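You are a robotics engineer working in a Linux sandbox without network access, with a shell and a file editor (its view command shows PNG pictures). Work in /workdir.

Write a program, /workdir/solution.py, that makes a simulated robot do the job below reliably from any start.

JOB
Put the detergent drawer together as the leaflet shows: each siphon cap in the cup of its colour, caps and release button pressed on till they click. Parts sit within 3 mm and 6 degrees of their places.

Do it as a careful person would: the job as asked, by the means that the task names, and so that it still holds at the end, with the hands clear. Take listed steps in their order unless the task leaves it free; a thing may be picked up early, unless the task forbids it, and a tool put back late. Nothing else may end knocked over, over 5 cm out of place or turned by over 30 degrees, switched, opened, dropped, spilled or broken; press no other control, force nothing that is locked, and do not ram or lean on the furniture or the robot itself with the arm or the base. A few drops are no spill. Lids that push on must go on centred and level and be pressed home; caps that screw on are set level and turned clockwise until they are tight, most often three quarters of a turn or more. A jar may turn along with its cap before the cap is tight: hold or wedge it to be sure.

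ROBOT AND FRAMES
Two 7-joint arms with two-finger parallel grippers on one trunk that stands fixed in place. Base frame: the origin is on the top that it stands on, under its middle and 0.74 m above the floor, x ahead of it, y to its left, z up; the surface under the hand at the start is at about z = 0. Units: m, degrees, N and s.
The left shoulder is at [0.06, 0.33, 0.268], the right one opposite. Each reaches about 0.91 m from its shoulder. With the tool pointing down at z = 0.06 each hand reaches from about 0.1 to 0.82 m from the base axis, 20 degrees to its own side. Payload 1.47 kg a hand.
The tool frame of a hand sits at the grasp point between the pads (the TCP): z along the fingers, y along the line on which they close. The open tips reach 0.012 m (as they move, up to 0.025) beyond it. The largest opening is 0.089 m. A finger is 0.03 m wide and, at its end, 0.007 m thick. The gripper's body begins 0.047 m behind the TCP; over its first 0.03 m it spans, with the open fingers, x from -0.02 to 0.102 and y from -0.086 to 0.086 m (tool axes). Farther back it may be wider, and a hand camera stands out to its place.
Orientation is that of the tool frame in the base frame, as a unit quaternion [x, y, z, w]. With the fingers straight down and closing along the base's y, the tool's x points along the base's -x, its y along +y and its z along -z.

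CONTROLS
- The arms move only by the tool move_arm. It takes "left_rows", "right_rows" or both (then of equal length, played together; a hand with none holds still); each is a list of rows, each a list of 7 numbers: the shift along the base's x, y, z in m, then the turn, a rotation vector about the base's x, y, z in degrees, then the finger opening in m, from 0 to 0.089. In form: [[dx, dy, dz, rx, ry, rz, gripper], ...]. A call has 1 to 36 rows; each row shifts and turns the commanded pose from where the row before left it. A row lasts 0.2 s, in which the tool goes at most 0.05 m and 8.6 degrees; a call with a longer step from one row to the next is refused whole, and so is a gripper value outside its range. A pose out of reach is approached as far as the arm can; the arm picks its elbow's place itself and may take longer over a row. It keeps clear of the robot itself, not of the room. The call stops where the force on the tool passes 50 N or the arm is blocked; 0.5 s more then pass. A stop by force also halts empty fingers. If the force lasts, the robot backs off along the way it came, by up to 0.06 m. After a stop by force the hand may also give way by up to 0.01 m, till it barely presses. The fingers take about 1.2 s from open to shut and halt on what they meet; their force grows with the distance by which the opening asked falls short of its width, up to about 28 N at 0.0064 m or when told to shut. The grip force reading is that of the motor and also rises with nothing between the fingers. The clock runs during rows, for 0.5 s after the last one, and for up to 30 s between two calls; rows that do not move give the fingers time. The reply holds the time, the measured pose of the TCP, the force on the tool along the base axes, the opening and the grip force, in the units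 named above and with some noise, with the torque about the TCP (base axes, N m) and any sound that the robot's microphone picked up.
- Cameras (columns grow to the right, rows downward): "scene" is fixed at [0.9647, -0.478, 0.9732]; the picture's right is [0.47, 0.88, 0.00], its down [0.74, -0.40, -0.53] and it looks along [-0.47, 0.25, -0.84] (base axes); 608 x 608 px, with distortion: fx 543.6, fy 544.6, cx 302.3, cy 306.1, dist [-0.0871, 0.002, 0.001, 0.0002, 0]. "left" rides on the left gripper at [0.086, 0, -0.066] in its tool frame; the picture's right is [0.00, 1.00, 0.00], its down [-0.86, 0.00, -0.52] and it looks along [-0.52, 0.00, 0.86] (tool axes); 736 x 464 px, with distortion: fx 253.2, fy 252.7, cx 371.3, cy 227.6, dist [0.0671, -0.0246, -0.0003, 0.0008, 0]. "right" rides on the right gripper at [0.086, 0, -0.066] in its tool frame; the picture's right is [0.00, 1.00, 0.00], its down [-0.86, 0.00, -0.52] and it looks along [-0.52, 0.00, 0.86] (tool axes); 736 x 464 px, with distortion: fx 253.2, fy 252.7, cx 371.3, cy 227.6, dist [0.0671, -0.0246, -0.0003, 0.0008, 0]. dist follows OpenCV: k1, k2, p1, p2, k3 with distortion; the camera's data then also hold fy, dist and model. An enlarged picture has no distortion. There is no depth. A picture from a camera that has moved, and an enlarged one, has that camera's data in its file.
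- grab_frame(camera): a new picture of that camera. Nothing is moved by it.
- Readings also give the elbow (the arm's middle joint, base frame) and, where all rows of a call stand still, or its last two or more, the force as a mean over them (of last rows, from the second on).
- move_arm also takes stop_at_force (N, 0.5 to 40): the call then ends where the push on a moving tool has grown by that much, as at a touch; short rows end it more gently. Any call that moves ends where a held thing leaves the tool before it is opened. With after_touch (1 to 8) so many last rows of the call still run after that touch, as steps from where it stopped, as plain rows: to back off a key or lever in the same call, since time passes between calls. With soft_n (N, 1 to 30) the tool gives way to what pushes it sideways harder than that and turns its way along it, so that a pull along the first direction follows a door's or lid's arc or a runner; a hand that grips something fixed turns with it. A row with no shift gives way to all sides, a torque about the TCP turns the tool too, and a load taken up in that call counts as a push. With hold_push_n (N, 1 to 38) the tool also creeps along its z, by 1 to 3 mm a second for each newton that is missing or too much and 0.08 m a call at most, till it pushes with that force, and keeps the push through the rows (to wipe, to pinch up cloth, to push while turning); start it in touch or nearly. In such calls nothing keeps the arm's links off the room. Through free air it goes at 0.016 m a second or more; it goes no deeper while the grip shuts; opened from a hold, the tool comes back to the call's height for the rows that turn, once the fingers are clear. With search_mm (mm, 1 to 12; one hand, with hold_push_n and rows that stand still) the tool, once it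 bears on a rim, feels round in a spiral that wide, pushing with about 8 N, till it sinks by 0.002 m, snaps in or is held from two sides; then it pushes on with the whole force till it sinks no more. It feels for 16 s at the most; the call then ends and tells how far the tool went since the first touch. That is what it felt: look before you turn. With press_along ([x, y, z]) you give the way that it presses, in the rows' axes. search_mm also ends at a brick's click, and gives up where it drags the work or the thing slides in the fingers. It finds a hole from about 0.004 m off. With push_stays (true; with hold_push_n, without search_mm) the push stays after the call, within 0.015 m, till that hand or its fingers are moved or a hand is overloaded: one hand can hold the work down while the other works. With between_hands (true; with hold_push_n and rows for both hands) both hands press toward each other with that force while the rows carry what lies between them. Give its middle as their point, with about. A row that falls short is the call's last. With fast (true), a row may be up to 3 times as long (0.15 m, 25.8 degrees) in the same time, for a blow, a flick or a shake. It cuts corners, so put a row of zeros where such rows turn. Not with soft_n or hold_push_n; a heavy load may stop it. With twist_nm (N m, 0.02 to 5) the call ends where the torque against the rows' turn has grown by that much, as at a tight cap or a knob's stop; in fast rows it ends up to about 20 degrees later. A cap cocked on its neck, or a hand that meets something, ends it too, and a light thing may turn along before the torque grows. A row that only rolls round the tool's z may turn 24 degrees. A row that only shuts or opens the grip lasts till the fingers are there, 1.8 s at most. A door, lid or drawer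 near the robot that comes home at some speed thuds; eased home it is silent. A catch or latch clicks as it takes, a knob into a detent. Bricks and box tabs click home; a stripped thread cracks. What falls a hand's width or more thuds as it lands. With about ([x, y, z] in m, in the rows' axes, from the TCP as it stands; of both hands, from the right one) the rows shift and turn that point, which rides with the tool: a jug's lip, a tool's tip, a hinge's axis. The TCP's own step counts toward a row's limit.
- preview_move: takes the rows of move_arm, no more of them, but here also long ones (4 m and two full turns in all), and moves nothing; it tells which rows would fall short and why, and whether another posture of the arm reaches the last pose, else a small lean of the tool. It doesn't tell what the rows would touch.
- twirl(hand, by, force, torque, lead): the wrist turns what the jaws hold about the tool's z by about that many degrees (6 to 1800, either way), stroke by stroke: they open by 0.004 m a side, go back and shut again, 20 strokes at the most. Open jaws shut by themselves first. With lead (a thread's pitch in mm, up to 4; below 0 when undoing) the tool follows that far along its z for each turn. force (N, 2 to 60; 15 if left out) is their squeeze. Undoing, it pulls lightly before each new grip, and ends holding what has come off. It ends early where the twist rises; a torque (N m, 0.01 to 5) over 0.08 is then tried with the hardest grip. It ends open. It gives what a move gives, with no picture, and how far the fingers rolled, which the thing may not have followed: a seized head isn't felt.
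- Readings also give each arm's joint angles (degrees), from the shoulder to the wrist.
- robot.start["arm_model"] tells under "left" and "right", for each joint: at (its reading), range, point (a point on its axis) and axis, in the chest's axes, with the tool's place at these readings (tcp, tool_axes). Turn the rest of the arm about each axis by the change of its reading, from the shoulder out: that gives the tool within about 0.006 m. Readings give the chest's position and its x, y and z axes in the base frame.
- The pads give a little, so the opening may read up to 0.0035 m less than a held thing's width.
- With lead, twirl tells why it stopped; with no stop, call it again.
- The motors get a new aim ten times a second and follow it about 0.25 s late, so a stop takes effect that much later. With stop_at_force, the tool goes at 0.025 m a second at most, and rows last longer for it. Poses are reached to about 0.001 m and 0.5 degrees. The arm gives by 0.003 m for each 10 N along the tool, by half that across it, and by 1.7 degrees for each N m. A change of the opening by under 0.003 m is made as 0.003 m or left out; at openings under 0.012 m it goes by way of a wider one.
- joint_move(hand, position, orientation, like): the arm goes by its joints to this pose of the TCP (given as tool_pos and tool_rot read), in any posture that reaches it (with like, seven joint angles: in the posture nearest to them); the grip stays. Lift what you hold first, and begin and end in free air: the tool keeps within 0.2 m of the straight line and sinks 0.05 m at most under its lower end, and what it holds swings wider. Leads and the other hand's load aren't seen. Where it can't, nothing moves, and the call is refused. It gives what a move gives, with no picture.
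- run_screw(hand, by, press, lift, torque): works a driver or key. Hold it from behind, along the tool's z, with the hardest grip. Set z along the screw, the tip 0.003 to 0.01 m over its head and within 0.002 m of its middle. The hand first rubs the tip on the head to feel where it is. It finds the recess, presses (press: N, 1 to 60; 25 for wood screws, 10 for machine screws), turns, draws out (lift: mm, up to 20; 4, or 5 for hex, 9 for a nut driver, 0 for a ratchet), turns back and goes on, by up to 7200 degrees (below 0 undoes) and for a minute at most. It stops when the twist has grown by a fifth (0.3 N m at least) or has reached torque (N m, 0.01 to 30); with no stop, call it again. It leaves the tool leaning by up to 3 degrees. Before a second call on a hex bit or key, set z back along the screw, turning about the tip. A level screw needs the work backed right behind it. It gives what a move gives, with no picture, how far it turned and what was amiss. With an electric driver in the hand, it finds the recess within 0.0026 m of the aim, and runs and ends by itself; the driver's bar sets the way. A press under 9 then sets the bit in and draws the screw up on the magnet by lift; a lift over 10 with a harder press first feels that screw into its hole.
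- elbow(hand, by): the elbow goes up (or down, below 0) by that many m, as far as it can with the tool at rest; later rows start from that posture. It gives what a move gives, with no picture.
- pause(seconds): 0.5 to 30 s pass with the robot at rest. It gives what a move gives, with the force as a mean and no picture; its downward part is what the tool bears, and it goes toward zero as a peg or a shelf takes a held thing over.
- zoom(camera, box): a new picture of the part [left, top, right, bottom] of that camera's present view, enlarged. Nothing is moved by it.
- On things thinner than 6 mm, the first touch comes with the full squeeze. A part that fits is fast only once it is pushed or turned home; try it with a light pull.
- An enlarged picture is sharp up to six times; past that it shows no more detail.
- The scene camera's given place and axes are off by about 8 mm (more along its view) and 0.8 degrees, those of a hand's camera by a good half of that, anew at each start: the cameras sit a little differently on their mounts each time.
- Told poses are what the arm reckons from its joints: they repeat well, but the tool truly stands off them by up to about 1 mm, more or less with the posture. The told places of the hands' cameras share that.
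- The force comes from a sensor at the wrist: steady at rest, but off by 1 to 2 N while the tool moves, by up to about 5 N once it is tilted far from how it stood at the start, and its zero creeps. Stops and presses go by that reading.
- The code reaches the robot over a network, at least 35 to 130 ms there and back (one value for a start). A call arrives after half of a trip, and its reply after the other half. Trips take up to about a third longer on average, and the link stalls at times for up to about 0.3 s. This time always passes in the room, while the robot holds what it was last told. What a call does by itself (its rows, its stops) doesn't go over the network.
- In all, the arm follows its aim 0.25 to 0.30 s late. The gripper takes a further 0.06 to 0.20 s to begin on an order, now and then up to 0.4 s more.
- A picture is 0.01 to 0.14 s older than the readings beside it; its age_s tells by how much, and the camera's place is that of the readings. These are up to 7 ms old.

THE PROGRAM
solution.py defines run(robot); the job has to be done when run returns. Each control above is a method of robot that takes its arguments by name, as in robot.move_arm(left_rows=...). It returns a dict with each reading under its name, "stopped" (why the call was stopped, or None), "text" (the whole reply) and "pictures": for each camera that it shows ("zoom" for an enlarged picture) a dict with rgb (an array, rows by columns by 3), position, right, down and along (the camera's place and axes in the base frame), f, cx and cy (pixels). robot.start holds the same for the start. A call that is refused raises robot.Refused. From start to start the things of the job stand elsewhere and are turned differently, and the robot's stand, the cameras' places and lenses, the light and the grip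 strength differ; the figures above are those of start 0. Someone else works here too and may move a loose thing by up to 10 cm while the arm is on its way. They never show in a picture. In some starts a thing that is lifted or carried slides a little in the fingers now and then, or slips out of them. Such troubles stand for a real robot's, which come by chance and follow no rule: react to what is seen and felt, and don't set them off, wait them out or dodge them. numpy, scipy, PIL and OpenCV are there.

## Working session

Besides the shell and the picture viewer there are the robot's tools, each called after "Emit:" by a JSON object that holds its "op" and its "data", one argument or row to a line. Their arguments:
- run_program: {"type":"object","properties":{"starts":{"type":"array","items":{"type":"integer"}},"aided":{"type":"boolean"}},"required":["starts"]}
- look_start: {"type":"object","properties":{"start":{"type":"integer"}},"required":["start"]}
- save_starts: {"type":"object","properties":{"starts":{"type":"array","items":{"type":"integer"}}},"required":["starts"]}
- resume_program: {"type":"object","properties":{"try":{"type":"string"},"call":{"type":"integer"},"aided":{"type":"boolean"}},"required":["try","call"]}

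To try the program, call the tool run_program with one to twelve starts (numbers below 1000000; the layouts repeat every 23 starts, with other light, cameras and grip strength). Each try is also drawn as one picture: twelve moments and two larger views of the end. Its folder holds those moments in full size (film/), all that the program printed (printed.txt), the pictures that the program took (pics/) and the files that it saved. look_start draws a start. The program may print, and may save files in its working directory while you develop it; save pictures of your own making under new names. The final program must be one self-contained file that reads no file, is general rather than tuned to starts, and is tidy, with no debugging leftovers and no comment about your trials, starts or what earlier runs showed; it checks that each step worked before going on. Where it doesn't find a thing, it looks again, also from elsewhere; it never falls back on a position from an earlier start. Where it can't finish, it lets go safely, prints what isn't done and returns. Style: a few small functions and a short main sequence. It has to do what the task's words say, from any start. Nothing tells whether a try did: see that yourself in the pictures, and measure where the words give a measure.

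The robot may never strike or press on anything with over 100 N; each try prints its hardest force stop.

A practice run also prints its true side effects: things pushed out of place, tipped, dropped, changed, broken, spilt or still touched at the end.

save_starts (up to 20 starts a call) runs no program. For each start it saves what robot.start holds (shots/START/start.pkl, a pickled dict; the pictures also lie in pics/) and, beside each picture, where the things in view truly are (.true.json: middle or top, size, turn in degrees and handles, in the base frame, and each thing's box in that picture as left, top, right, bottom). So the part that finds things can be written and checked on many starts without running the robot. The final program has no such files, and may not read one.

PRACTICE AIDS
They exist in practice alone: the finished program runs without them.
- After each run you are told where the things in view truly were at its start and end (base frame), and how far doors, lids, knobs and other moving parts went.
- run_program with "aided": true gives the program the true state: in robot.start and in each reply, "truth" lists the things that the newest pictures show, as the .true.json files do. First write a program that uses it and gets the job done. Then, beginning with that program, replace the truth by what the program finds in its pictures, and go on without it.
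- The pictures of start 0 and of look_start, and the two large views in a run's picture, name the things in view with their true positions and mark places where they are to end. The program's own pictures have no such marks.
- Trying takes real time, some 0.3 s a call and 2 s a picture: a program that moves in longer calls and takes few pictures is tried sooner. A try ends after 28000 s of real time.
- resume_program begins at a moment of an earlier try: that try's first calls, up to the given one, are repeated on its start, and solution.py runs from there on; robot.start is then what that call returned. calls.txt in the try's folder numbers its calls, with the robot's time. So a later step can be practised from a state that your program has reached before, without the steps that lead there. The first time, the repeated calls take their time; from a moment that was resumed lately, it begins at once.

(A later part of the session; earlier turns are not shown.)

View /workdir/tmp/v.png

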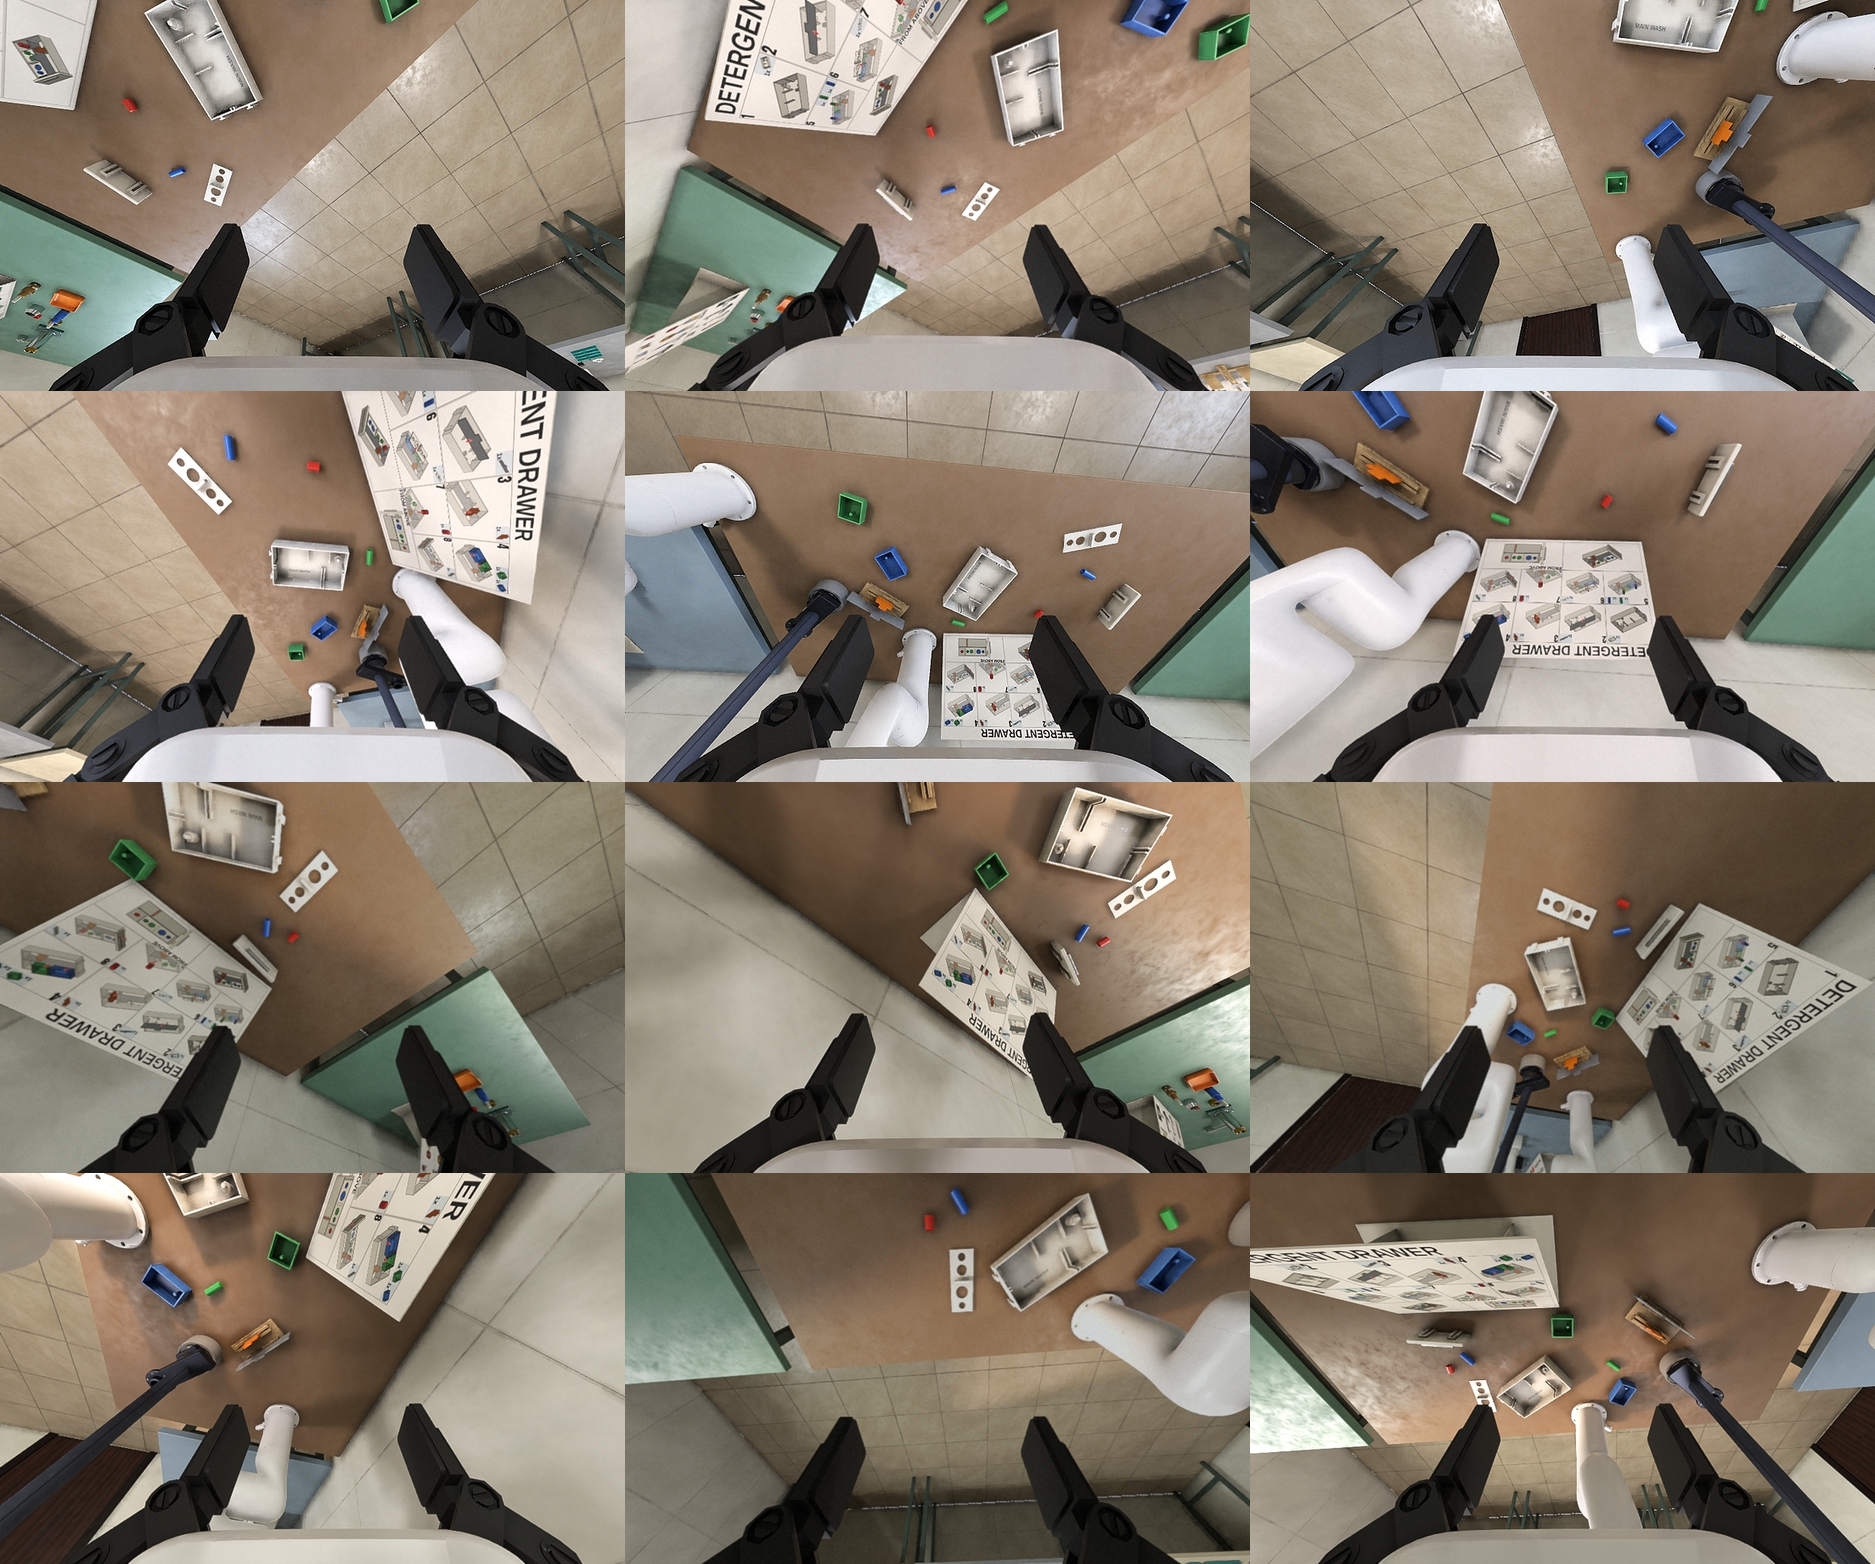

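```bash
cd /workdir; ls; ls tmp src runs; cat tmp/kin.py; cat tmp/vcore.py; cat tmp/layouts.py; cat dev.py; cat solution.py
```

```text
__pycache__
dev.py
pics
runs
shots
solution.py
src
start0
tmp
runs:
003_start9
004_start9
005_start0
006_start9
008_start9
009_start0
009_start3
009_start6

src:

tmp:
__pycache__
armfit.py
cm.py
dims.py
dims2.py
dims3.py
drviews.pkl
grid.py
kin.py
kin0.py
layouts.png
layouts.py
links.txt
m0.png
m1.png
m2.png
m3.png
mont.py
v.png
vcore.py
import numpy as np
from scipy.spatial.transform import Rotation as Rot
MM=1e-3
OFF=np.array([[0,0,0],[0,0,0],[0,0,293],[52.5,0,0],[-77.5,0,342.5],[0,0,0],[-76,0,97]])*MM
LO=np.array([-175,-116,-175,-3,-175,-95,-175.]);HI=np.array([175,118,175,181,175,178,175.])
def fk(h,q):
    s=-1 if h=='left' else 1;q=np.radians(np.atleast_2d(q))*[s,1,s,1,s,1,s];c,sn=np.cos(q),np.sin(q)
    F=np.tile(np.eye(4),(len(q),9,1,1));F[:,0,:3,3]=[.06,-.33*s,.268]
    for k in range(7):
        A=F[:,k];B=F[:,k+1];B[:]=A;B[:,:3,3]+=A[:,:3,:3]@OFF[k];i,j=(0,1) if k%2==0 else (2,0)
        B[:,:3,i]=A[:,:3,i]*c[:,k,None]+A[:,:3,j]*sn[:,k,None];B[:,:3,j]=A[:,:3,j]*c[:,k,None]-A[:,:3,i]*sn[:,k,None]
    F[:,8]=F[:,7]@np.array([[-1,0,0,0],[0,-1,0,0],[0,0,1,.15],[0,0,0,1]]);return F
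def jac(h,F):
    s=-1 if h=='left' else 1
    ax=np.stack([F[:,k+1,:3,2]*s if k%2==0 else F[:,k+1,:3,1] for k in range(7)],1)
    return np.concatenate([np.cross(ax,F[:,8:,:3,3]-F[:,1:8,:3,3]),.3*ax],2).transpose(0,2,1)
def ik(h,T,q,n=40):
    q=np.array(np.atleast_2d(q),float)
    for i in range(n):
        F=fk(h,q);J=jac(h,F);e=np.c_[T[...,:3,3]-F[:,8,:3,3],.3*Rot.from_matrix(T[...,:3,:3]@F[:,8,:3,:3].transpose(0,2,1)).as_rotvec()]
        d=np.degrees((J.transpose(0,2,1)@np.linalg.solve(J@J.transpose(0,2,1)+1e-4*np.eye(6),e[...,None]))[...,0])
        q=np.clip(q+d/np.maximum(1,abs(d).max(1,keepdims=True)/25),LO+3,HI-3)
    return q,np.linalg.norm(e,axis=1)
import numpy as np, cv2, itertools
from scipy.spatial.transform import Rotation as Rot
MM=1e-3
def unit(v): return v/np.maximum(np.linalg.norm(v,axis=-1,keepdims=True),1e-12)
def pose(R=np.eye(3),p=(0,0,0)):
    T=np.eye(4);T[:3,:3]=R;T[:3,3]=p;return T
def twist(d): return pose(Rot.from_rotvec(d[3:]).as_matrix(),d[:3])
def carry(T,P): return P@T[:3,:3].T+T[:3,3]
inv=np.linalg.inv
def Rz(a): return Rot.from_euler('z',a,degrees=True).as_matrix()
class Shape:
    def __init__(s,boxes=(),rounds=(),holes=(),step=3,like=None):
        rows=[];E=np.eye(3);s.counts=[];cnt=iter(like.counts) if like else None
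        def count(n):
            n=next(cnt) if like else max(2,int(n)); s.counts.append(n); return n
        s.boxes=np.array([np.sort(np.reshape(b[:6],(3,2)),1).T for b in boxes]).reshape(-1,2,3)*MM
        for b,(lo,hi) in zip(boxes,s.boxes):
            r=b[6]*MM
            for a,i,j in itertools.product(range(3),(0,1),(0,1)):
                u,v=(a+1)%3,(a+2)%3
                n=count((hi[a]-lo[a])/MM/step)
                for t in (np.arange(n)+.5)/n:
                    P=np.zeros(3);P[a]=lo[a]+r+t*(hi[a]-lo[a]-2*r);P[u]=hi[u]-r if i else lo[u]+r;P[v]=hi[v]-r if j else lo[v]+r
                    rows.append([*P,*E[a],*E[u]*(2*i-1),*E[v]*(2*j-1),r,1])
        nb=len(rows)
        for x,y,prof in rounds:
            prof=np.array(prof,float)*MM;d=unit(np.diff(prof,axis=0));nn=np.c_[d[:,1],-d[:,0]];c=np.array([x,y,0])*MM
            for k in range(1,len(prof)-1):
                n=count(max(16,6.3*prof[k,0]/MM/step*1.5))
                for t in np.arange(n)/n*2*np.pi:
                    e=np.array([np.cos(t),np.sin(t),0])
                    if d[k-1,0]*d[k,1]-d[k-1,1]*d[k,0]>0: rows.append([*(c+e*prof[k,0]+E[2]*prof[k,1]),-e[1],e[0],0,*(e*nn[k-1,0]+E[2]*nn[k-1,1]),*(e*nn[k,0]+E[2]*nn[k,1]),0,1])
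            for k in range(len(prof)-1):
                if nn[k,0]>.99:
                    n=count((prof[k+1,1]-prof[k,1])/MM/step*1.5)
                    for t,i,j in itertools.product((np.arange(n)+.5)/n,(-1,1),(-1,1)):
                        rows.append([*(c+E[2]*(prof[k,1]+t*(prof[k+1,1]-prof[k,1]))),*E[2],*E[0]*i,*E[1]*j,prof[k,0],0])
        A=np.array(rows)
        if like: s.keep=like.keep
        else:
            s.keep=np.ones(len(A),bool);B=A[:nb]
            for a,b in((1,-1),(-1,1),(1,1)):
                Q=B[:,:3]+(B[:,12:13]+a*.4*MM)*B[:,6:9]+(B[:,12:13]+b*.4*MM)*B[:,9:12]
                s.keep[:nb]&=~((Q[:,None]>s.boxes[:,0])&(Q[:,None]<s.boxes[:,1])).all(2).any(1)
        A=A[s.keep];s.P,s.T,s.N1,s.N2,s.r,s.crease=A[:,:3],A[:,3:6],A[:,6:9],A[:,9:12],A[:,12:13],A[:,13]>0
    def edges(s,eye):
        v=unit(s.P-eye);f1=(s.N1*v).sum(1);f2=(s.N2*v).sum(1);mid=unit(s.N1+s.N2)
        sil=f1*f2<0;n=unit(np.cross(s.T,v));n*=np.sign((n*mid).sum(1))[:,None]
        n=np.where(sil[:,None],n,mid)
        ok=sil|((f1<-.1)&(f2<-.1)&s.crease)
        return s.P+s.r*n,n,sil,ok
def hidden(P,eye,boxes,shrink=.45*MM):
    if not len(boxes): return np.zeros(len(P),bool)
    d=1/(eye-P+1e-12)[:,None];a=(boxes[:,0]+shrink-P[:,None])*d;b=(boxes[:,1]-shrink-P[:,None])*d
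    t0=np.minimum(a,b).max(2);t1=np.maximum(a,b).min(2)
    return ((t0<t1)&(t1>0)&(t0<1)).any(1)
def proj(pic,Pc): return pic['f']*Pc[:,:2]/Pc[:,2:]+[pic['cx'],pic['cy']]
def profiles(img,uv,n,K):
    t=n[:,::-1]*[1,-1];k=np.arange(-K-1,K+2)
    S=sum(cv2.remap(img,*(uv[:,None]+n[:,None]*k[:,None]+t[:,None]*o).astype('f4').transpose(2,0,1),cv2.INTER_LINEAR,borderMode=cv2.BORDER_REPLICATE) for o in(-3,-1.5,0,1.5,3))/5
    return np.linalg.norm(S[:,2:]-S[:,:-2],axis=2)/2
import json,os,pickle,numpy as np,cv2
def things(i):
    T={}
    for c in ['scene','left','right']:
        for t in json.load(open(f'shots/{i}/pics/000_{c}.true.json'))['things']: T[t['name']]=t
    return T
if __name__=='__main__':
    ids=[i for i in range(23) if os.path.exists(f'shots/{i}/start.pkl')]
    W=360
    big=np.full((W*4,W*6,3),255,np.uint8)
    col={'detergent drawer':(0,0,0),'drawer divider':(128,128,128),'liquid flap':(0,128,255),'softener cup':(255,0,0),'bleach cup':(0,160,0),'cup cover':(200,0,200),'drawer front':(0,200,200),'blue siphon cap':(255,0,0),'green siphon cap':(0,160,0),'release button':(0,0,255),'leaflet':(180,180,0)}
    names=set()
        T=things(i); names|=set(T)
        d=pickle.load(open(f'shots/{i}/start.pkl','rb'))
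        im=np.full((W,W,3),255,np.uint8)
        px=lambda p:(int(W/2-p[1]*220),int(W-70-p[0]*220))
        for n,t in T.items():
            s=list(t['size']); 
            if t['tilt']>45: s=[s[2],s[0]]
            a=np.radians(t['yaw']);R=np.array([[np.cos(a),-np.sin(a)],[np.sin(a),np.cos(a)]])
            P=[px(np.array(t['centre'][:2])+R@[sx*s[0]/2,sy*s[1]/2]) for sx,sy in[(-1,-1),(1,-1),(1,1),(-1,1)]]
            cv2.polylines(im,[np.array(P)],True,col.get(n,(90,90,90)),1)
            if n=='detergent drawer': cv2.line(im,px(t['centre']),px(np.array(t['centre'][:2])+R@[.1,0]),(0,0,0))
        for h in['left','right']:
            cv2.circle(im,px(d['arm_model'][h]['point'][0]),13,(0,0,0),1); cv2.drawMarker(im,px(d[h+'_tool_pos']),(0,0,0),0,8)
        cv2.circle(im,px([0,0]),9,(0,0,0),-1)
        cv2.putText(im,str(i),(5,20),0,.7,(0,0,0)); cv2.rectangle(im,(0,0),(W-1,W-1),(200,200,200))
        big[W*(k//6):W*(k//6+1),W*(k%6):W*(k%6+1)]=im
        print(i,len(T),d['left_tool_pos'],d['right_tool_pos'],d['arm_model']['left']['point'][0],d['chest position'],T['detergent drawer']['foot_top_z'],T['leaflet']['centre'],T['leaflet']['yaw'])
    cv2.imwrite('tmp/layouts.png',big); print(names)
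    for n in names: print(n,set(tuple(things(i)[n]['size'])+(things(i)[n]['tilt'],) for i in ids if n in things(i)))
"""Development helpers (not part of the final program)."""
import numpy as np, pickle, cv2
from scipy.spatial.transform import Rotation as Rot
CAMP=np.array([0.086,0,-0.066])
def Rz(a): return Rot.from_euler('z',a,degrees=True).as_matrix()
def Ry(a): return Rot.from_euler('y',a,degrees=True).as_matrix()
def Rx(a): return Rot.from_euler('x',a,degrees=True).as_matrix()
DOWN=np.diag([-1.,1,-1])
class Arm:
    def __init__(s,robot,hand):
        s.r=robot;s.h=hand;s.upd(robot.start);s.g=0.089
        c=robot.start['pictures'].get(hand)
        if c is not None:
            s.cp=s.R.T@(c['position']-s.p); s.cR=s.R.T@np.array([c['right'],c['down'],c['along']]).T; s.cam=c
    def upd(s,r):
        s.last=r;s.p=np.array(r[s.h+'_tool_pos']);s.R=Rot.from_quat(r[s.h+'_tool_rot']).as_matrix();s.q=np.array(r[s.h+'_joint angles']);return r
    def go(s,p,R=None,g=None,step=0.045,**kw):
        if g is not None: s.g=g
        R=s.R if R is None else R
        d=np.array(p)-s.p; rv=np.degrees(Rot.from_matrix(R@s.R.T).as_rotvec())
        n=int(max(1,np.ceil(np.linalg.norm(d)/step),np.ceil(np.linalg.norm(rv)/8)))
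        rows=[[*(d/n),*(rv/n),s.g]]*n
        while rows:
            r=s.upd(s.r.move_arm(**{s.h+'_rows':[list(map(float,x)) for x in rows[:36]]},**kw)); rows=rows[36:]
            if r['stopped']: print('stopped',r['stopped']); break
        return r
    def jgo(s,p,R,like=None):
        kw={} if like is None else {'like':list(map(float,like))}
        return s.upd(s.r.joint_move(hand=s.h,position=list(map(float,p)),orientation=list(map(float,Rot.from_matrix(R).as_quat())),**kw))
    def view_pose(s,target,dist,yaw,pitch):
        """camera looks at target; pitch = angle of view axis from nadir, yaw = heading of the view"""
        R=Rz(yaw)@Ry(-(pitch-31.1))@DOWN
        ax=R@s.cR[:,2]
        return np.array(target)-ax*dist-R@s.cp,R
    def zoom(s,target,rad):
        c=s.cam; pc=(s.R@s.cR).T@(np.array(target)-s.p-s.R@s.cp)
        uv=cv2.projectPoints(pc[None],np.zeros(3),np.zeros(3),np.array([[c['f'],0,c['cx']],[0,c['fy'],c['cy']],[0,0,1]]),c['dist'])[0].ravel()
        h=max(39,rad/np.linalg.norm(pc)*c['f']); w=h*736/464
        box=[max(0,uv[0]-w),max(0,uv[1]-h),min(736,uv[0]+w),min(464,uv[1]+h)]
        r=s.r.zoom(camera=s.h,box=[float(b) for b in box]); pic=r['pictures']['zoom']; pic['tool_p']=s.p.copy(); pic['tool_R']=s.R.copy()
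        return pic
import sys; sys.path.insert(0,'/workdir')
import numpy as np, pickle, time
def run(robot):
    r=robot.start; out=[]; H=('left','right'); t0=time.time()
    def shoot(c):
        h,w=robot.start['pictures'][c]['rgb'].shape[:2]
        p=robot.zoom(camera=c,box=[0,0,w,h])['pictures']['zoom']; p['cam']=c; p['read']={k:v for k,v in r.items() if k not in('pictures','text','truth')}; out.append(p)
    r=robot.move_arm(**{h+'_rows':[[0,0,(0.45-r[h+'_tool_pos'][2])/5,0,0,0,0.089]]*5 for h in H})
    shoot('scene')
    s={h:-np.sign(r[h+'_joint angles'][6])*(1 if h=='left' else -1) for h in H}
    for k in range(3):
        if k: r=robot.move_arm(**{h+'_rows':[[0,0,0,0,0,float(s[h]*23),0.089]]*5 for h in H})
        for h in H: shoot(h)
        print(r['clock'],r['stopped'],[r[h+'_joint angles'] for h in H])
    pickle.dump(out,open('pics.pkl','wb')); print(time.time()-t0)
```

```bash
cd /workdir; cat tmp/dims.py; cat tmp/mont.py; cat shots/0/pics/000_scene.true.json | head -80
```

```text
import sys,pickle; sys.path.insert(0,'tmp')
from vcore import *; from mont import mont
from scipy.optimize import least_squares
np.set_printoptions(precision=2,suppress=True,linewidth=200)
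class D(dict): __getattr__=dict.get
def tray(L,W,H,t,r,fl=3): return [(-L,-L+t,-W,W,0,H,r),(L-t,L,-W,W,0,H,r),(-L+t,L-t,-W,-W+t,0,H,r),(-L+t,L-t,W-t,W,0,H,r),(-L+t,L-t,-W+t,W-t,0,fl,r)]
def drawer(d):
    r=d.r;B=tray(100,d.W,d.H,d.t,r)
    for s in(-1,1):
        for e in(-1,1): B.append((e*(100-d.t),e*d.sx,d.sy+s*d.s0,d.sy+s*d.s1,3,d.sh,r))
        B.append((d.fx+s*d.f0,d.fx+s*d.f1,-d.W+d.t,-d.fy,3,d.fh,r)); B.append((d.fx+s*d.f0,d.fx+s*d.f1,-d.fy,-d.gy,3,d.gh,r))
        B.append((-100,-d.tx0,s*d.ty-d.tw0,s*d.ty+d.tw0,d.tz0,d.tz1,r));B.append((-d.tx0,-d.tx1,s*d.ty-d.tw1,s*d.ty+d.tw1,d.tz0,d.tz1,r))
    for x in(d.c0,d.c1,d.c2): B.append((x-d.cw,x+d.cw,d.cy0,d.cy1,3,d.ch,r))
    return B,[(d.bx,d.by,[(d.br,3),(d.br,d.bh-1),(d.br-1,d.bh),(d.pr,d.bh),(d.pr,d.ph-1),(d.pr-1,d.ph),(0,d.ph)])]
def cup(d): return tray(d.L,d.W,32,d.t,d.r),[(d.px,0,[(d.pr,3),(d.pr,d.ph-1),(d.pr-1,d.ph),(0,d.ph)])]
def cover(d): return [(-70,70,-d.W,d.W,0,d.t,0),(d.gx-d.gw,d.gx+d.gw,-d.gl,d.gl,d.t,d.gh,d.r)],[(d['x%d'%k],0,[(d['r%d'%k]+1,d.t),(d['r%d'%k],d.t),(d['r%d'%k],d.t-1)]) for k in range(4)]
def front(d):
    B=[(-d.t,0,-70,70,0,d.H,d.r),(-d.t,-d.hx,-d.hy,d.hy,d.h0,d.h1,d.hr)]
    for s in(-1,1):
        for e in(-1,1): B.append((0,d.cx,s*d.cy+e*d.c0,s*d.cy+e*d.c1,0,d.cz0,0))
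        B.append((0,d.cx,s*d.cy-d.c1,s*d.cy+d.c1,d.cz0,d.cz1,0))
    return B,[]
def cap(d): return [],[(0,0,[(d.b,3),(d.b,d.bc),(d.b+d.bc,0),(d.R,0),(d.R,d.L-d.c),(d.R-d.c,d.L),(0,d.L)])]
def divider(d): return [(-d.L,d.L,-d.t,d.t,0,d.h,d.r),(-d.w,d.w,-d.t,d.t,d.h,d.H,d.r)],[]
def block(d): return [(-75,75,-36,36,0,d.h,d.r)]+[(-d.L,d.L,s*d.y+e*d.g0,s*d.y+e*d.g1,d.h,d.H,d.r) for s in(-1,1) for e in(-1,1)],[]
def at(x,y,z,yaw,lie=0): return pose(Rz(yaw)@Rot.from_euler('y',lie,degrees=True).as_matrix(),[x,y,z])
def fitdims(make,d0,fixed,sets,out,Ks=(25,12,8,5,4,3,3),mountfree=True,free6=True):
    """sets: list of (pics, pose0, mount0). Each picture gets a small own pose change as well."""
    keys=[k for k in d0 if k not in fixed];d=D(d0);nk=len(keys)
    views=[]
    for pics,T0,M in sets:
        for p in pics:
            C=pose(np.array([p['right'],p['down'],p['along']]).T,p['position'])@M
            views.append([p,inv(C)@T0,cv2.GaussianBlur(p['rgb'].astype('f4'),(0,0),.8)])
    for it,K in enumerate(Ks):
        S=Shape(*make(d),step=2);obs=[]
        for p,X,img in views:
            eye=inv(X)[:3,3];P,n,sil,ok=S.edges(eye);ok&=~hidden(P+n*.2*MM,eye,S.boxes)
            uv=proj(p,carry(X,P));t=unit(proj(p,carry(X,P+S.T*1e-4))-uv);nn=t[:,::-1]*[1,-1]
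            ok&=(uv>5).all(1)&(uv<[730,455]).all(1)
            G=profiles(img,uv,nn,K);k=np.arange(-K,K+1)
            pk=np.zeros_like(G);pk[:,1:-1]=np.where((G[:,1:-1]>=G[:,2:])&(G[:,1:-1]>G[:,:-2]),G[:,1:-1],0)
            i=np.clip((np.sqrt(pk)*np.exp(-(k/K)**2)).argmax(1),1,2*K-1);a=np.arange(len(i))
            off=i-K+.5*(G[a,i-1]-G[a,i+1])/np.minimum(G[a,i-1]-2*G[a,i]+G[a,i+1],-1e-6)
            ok&=pk[a,i]>2.5
            obs.append((ok,(uv+nn*off[:,None])[ok],nn[ok],np.where(sil,1,.4)[ok]*np.minimum(1,G[a,i]/10)[ok]))
        usek=it>=2
        def res(x,raw=False):
            dd=D(d);dd.update({k:d[k]+v for k,v in zip(keys,x[:nk])} if usek else {})
            key=tuple(x[:nk])
            if key not in cache: cache[key]=Shape(*make(dd),step=2,like=S)
            S2=cache[key];R=[]
            for j,((p,X,img),(ok,q,nn,w)) in enumerate(zip(views,obs)):
                X2=X@twist(x[nk+6*j:nk+6*j+6]*[MM,MM,MM,.01,.01,.01]);P=S2.edges(inv(X)[:3,3])[0][ok]
                R.append(((proj(p,carry(X2,P))-q)*nn).sum(1)*w)
            return R if raw else np.concatenate(R+[x[:nk]*.3,x[nk:]*.02])
        cache={};x=np.zeros(nk+6*len(views));r0=res(x)
        J=np.array([(res(x+e*.01)-r0)/.01 for e in np.eye(len(x))]).T
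        for _ in range(15):
            r=r0+J@x;w=1/(1+(r/max(.5,K/6))**2);x=-np.linalg.solve(J.T@(J*w[:,None]),J.T@(r0*w))
        print(K,'med',np.round([np.median(abs(r)) for r in res(x,True)],2)) if it==len(Ks)-1 else 0
        if usek: d.update({k:d[k]+v for k,v in zip(keys,x[:nk])})
        for j,v in enumerate(views): v[1]=v[1]@twist(x[nk+6*j:nk+6*j+6]*[MM,MM,MM,.01,.01,.01])
    print({k:round(float(v),2) for k,v in d.items()})
    ims=[];S=Shape(*make(d),step=2)
    for p,X,img in views:
        eye=inv(X)[:3,3];P,n,sil,ok=S.edges(eye);ok&=~hidden(P+n*.2*MM,eye,S.boxes);im=p['rgb'].copy()
        for u,s in zip(proj(p,carry(X,P))[ok],sil[ok]): cv2.circle(im,tuple((u*16).astype(int)),14,(255,0,0) if s else (255,255,0),-1,cv2.LINE_AA,4)
        ims.append(im)
    out.extend(ims);return views
P4=pickle.load(open('runs/004_start9/pics.pkl','rb'));P5=pickle.load(open('runs/005_start0/pics.pkl','rb'))
DR=dict(r=.6,W=60,H=46,t=3,sx=92,sy=0,s0=2.5,s1=5.5,sh=43,fx=40,f0=2.5,f1=5.5,fy=52,fh=43,gy=8,gh=11,tx0=104,tx1=107,ty=35,tw0=3,tw1=6.5,tz0=0,tz1=40,c0=53,c1=-6.5,c2=-90,cw=1.5,cy0=7,cy1=57,ch=15,bx=76,by=30,br=9,bh=33,pr=4,ph=45)
if __name__=='__main__':
    out=[];I=np.eye(4)
    V=fitdims(drawer,DR,['tz0'],[(P4[7:16],at(.332,-.294,0,-43)@pose(p=[.0035,0,0]),I),(P5[30:37],at(.374,-.256,0,-160)@pose(p=[.0035,0,0]),I)],out)
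    pickle.dump([(v[0],v[1]) for v in V],open('tmp/drviews.pkl','wb'))
    mont([out[i] for i in(0,2,7,8,12,15)],'tmp/v.png',2)
import sys,pickle,numpy as np
from PIL import Image,ImageDraw
def mont(ims,out,cols=2,scale=1,labels=None):
    ims=[Image.fromarray(i) if isinstance(i,np.ndarray) else i for i in ims]
    w=int(max(i.width for i in ims)*scale);h=int(max(i.height for i in ims)*scale)
    M=Image.new('RGB',(w*cols,h*((len(ims)+cols-1)//cols)))
    for k,i in enumerate(ims):
        i=i.resize((int(i.width*scale),int(i.height*scale)),Image.LANCZOS) if scale!=1 else i.copy()
        if labels is not None: ImageDraw.Draw(i).text((4,4),str(labels[k]),fill=(255,255,0))
        M.paste(i,(w*(k%cols),h*(k//cols)))
    M.save(out)
if __name__=='__main__':
    P=pickle.load(open(sys.argv[1],'rb')); idx=eval(sys.argv[2])
    mont([P[i]['rgb'] for i in idx],'tmp/v.png',int(sys.argv[3]) if len(sys.argv)>3 else 2,float(sys.argv[4]) if len(sys.argv)>4 else 1,list(idx))
{"time_s": 0.0, "things": [{"name": "detergent drawer", "centre": [0.374, -0.256, 0.023], "size": [0.207, 0.12, 0.046], "yaw": -160.0, "tilt": 0, "foot_top_z": [0.0, 0.046], "box": [208, 253, 317, 354]}, {"name": "drawer divider", "centre": [0.076, -0.129, 0.036], "size": [0.193, 0.004, 0.056], "yaw": 101.0, "tilt": 0, "foot_top_z": [0.008, 0.064], "box": [225, 166, 291, 214]}, {"name": "liquid flap", "centre": [0.119, -0.121, 0.035], "size": [0.004, 0.054, 0.054], "yaw": -169.0, "tilt": 0, "foot_top_z": [0.008, 0.062], "box": [260, 188, 280, 208]}, {"name": "softener cup", "centre": [0.229, -0.048, 0.016], "size": [0.08, 0.053, 0.032], "yaw": -107.0, "tilt": 0, "foot_top_z": [0.0, 0.032], "box": [300, 209, 338, 239]}, {"name": "bleach cup", "centre": [0.269, 0.113, 0.016], "size": [0.056, 0.053, 0.032], "yaw":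 -151.0, "tilt": 0, "foot_top_z": [0.0, 0.032], "box": [370, 200, 402, 229]}, {"name": "cup cover", "centre": [0.686, -0.34, 0.009], "size": [0.14, 0.053, 0.018], "yaw": 152.0, "tilt": 0, "foot_top_z": [0.0, 0.018], "box": [279, 418, 310, 494]}, {"name": "drawer front", "centre": [0.659, -0.594, 0.029], "size": [0.026, 0.14, 0.058], "yaw": 128.0, "tilt": 0, "foot_top_z": [0.0, 0.058], "box": [116, 476, 194, 525]}, {"name": "blue siphon cap", "centre": [0.637, -0.44, 0.008], "size": [0.016, 0.016, 0.044], "yaw": 111.0, "tilt": 90, "foot_top_z": [0.0, 0.016], "box": [222, 443, 245, 466]}, {"name": "green siphon cap", "centre": [0.226, -0.346, 0.008], "size": [0.016, 0.016, 0.044], "yaw": -61.0, "tilt": 90, "foot_top_z": [0.0, 0.016], "box": [190, 263, 208, 281]}, {"name": "release button", "centre": [0.459, -0.484, 0.009], "size": [0.018, 0.018, 0.026], "yaw": -163.0, "tilt": 90, "foot_top_z": [0.0, 0.018], "box": [168, 376, 184, 392]}, {"name": "leaflet", "centre": [0.249, -0.566, 0.133], "size": [0.42, 0.193, 0.265], "yaw": 139.0, "tilt": 0, "foot_top_z": [0.0, 0.265], "box": [-13, 152, 184, 423]}]}
```

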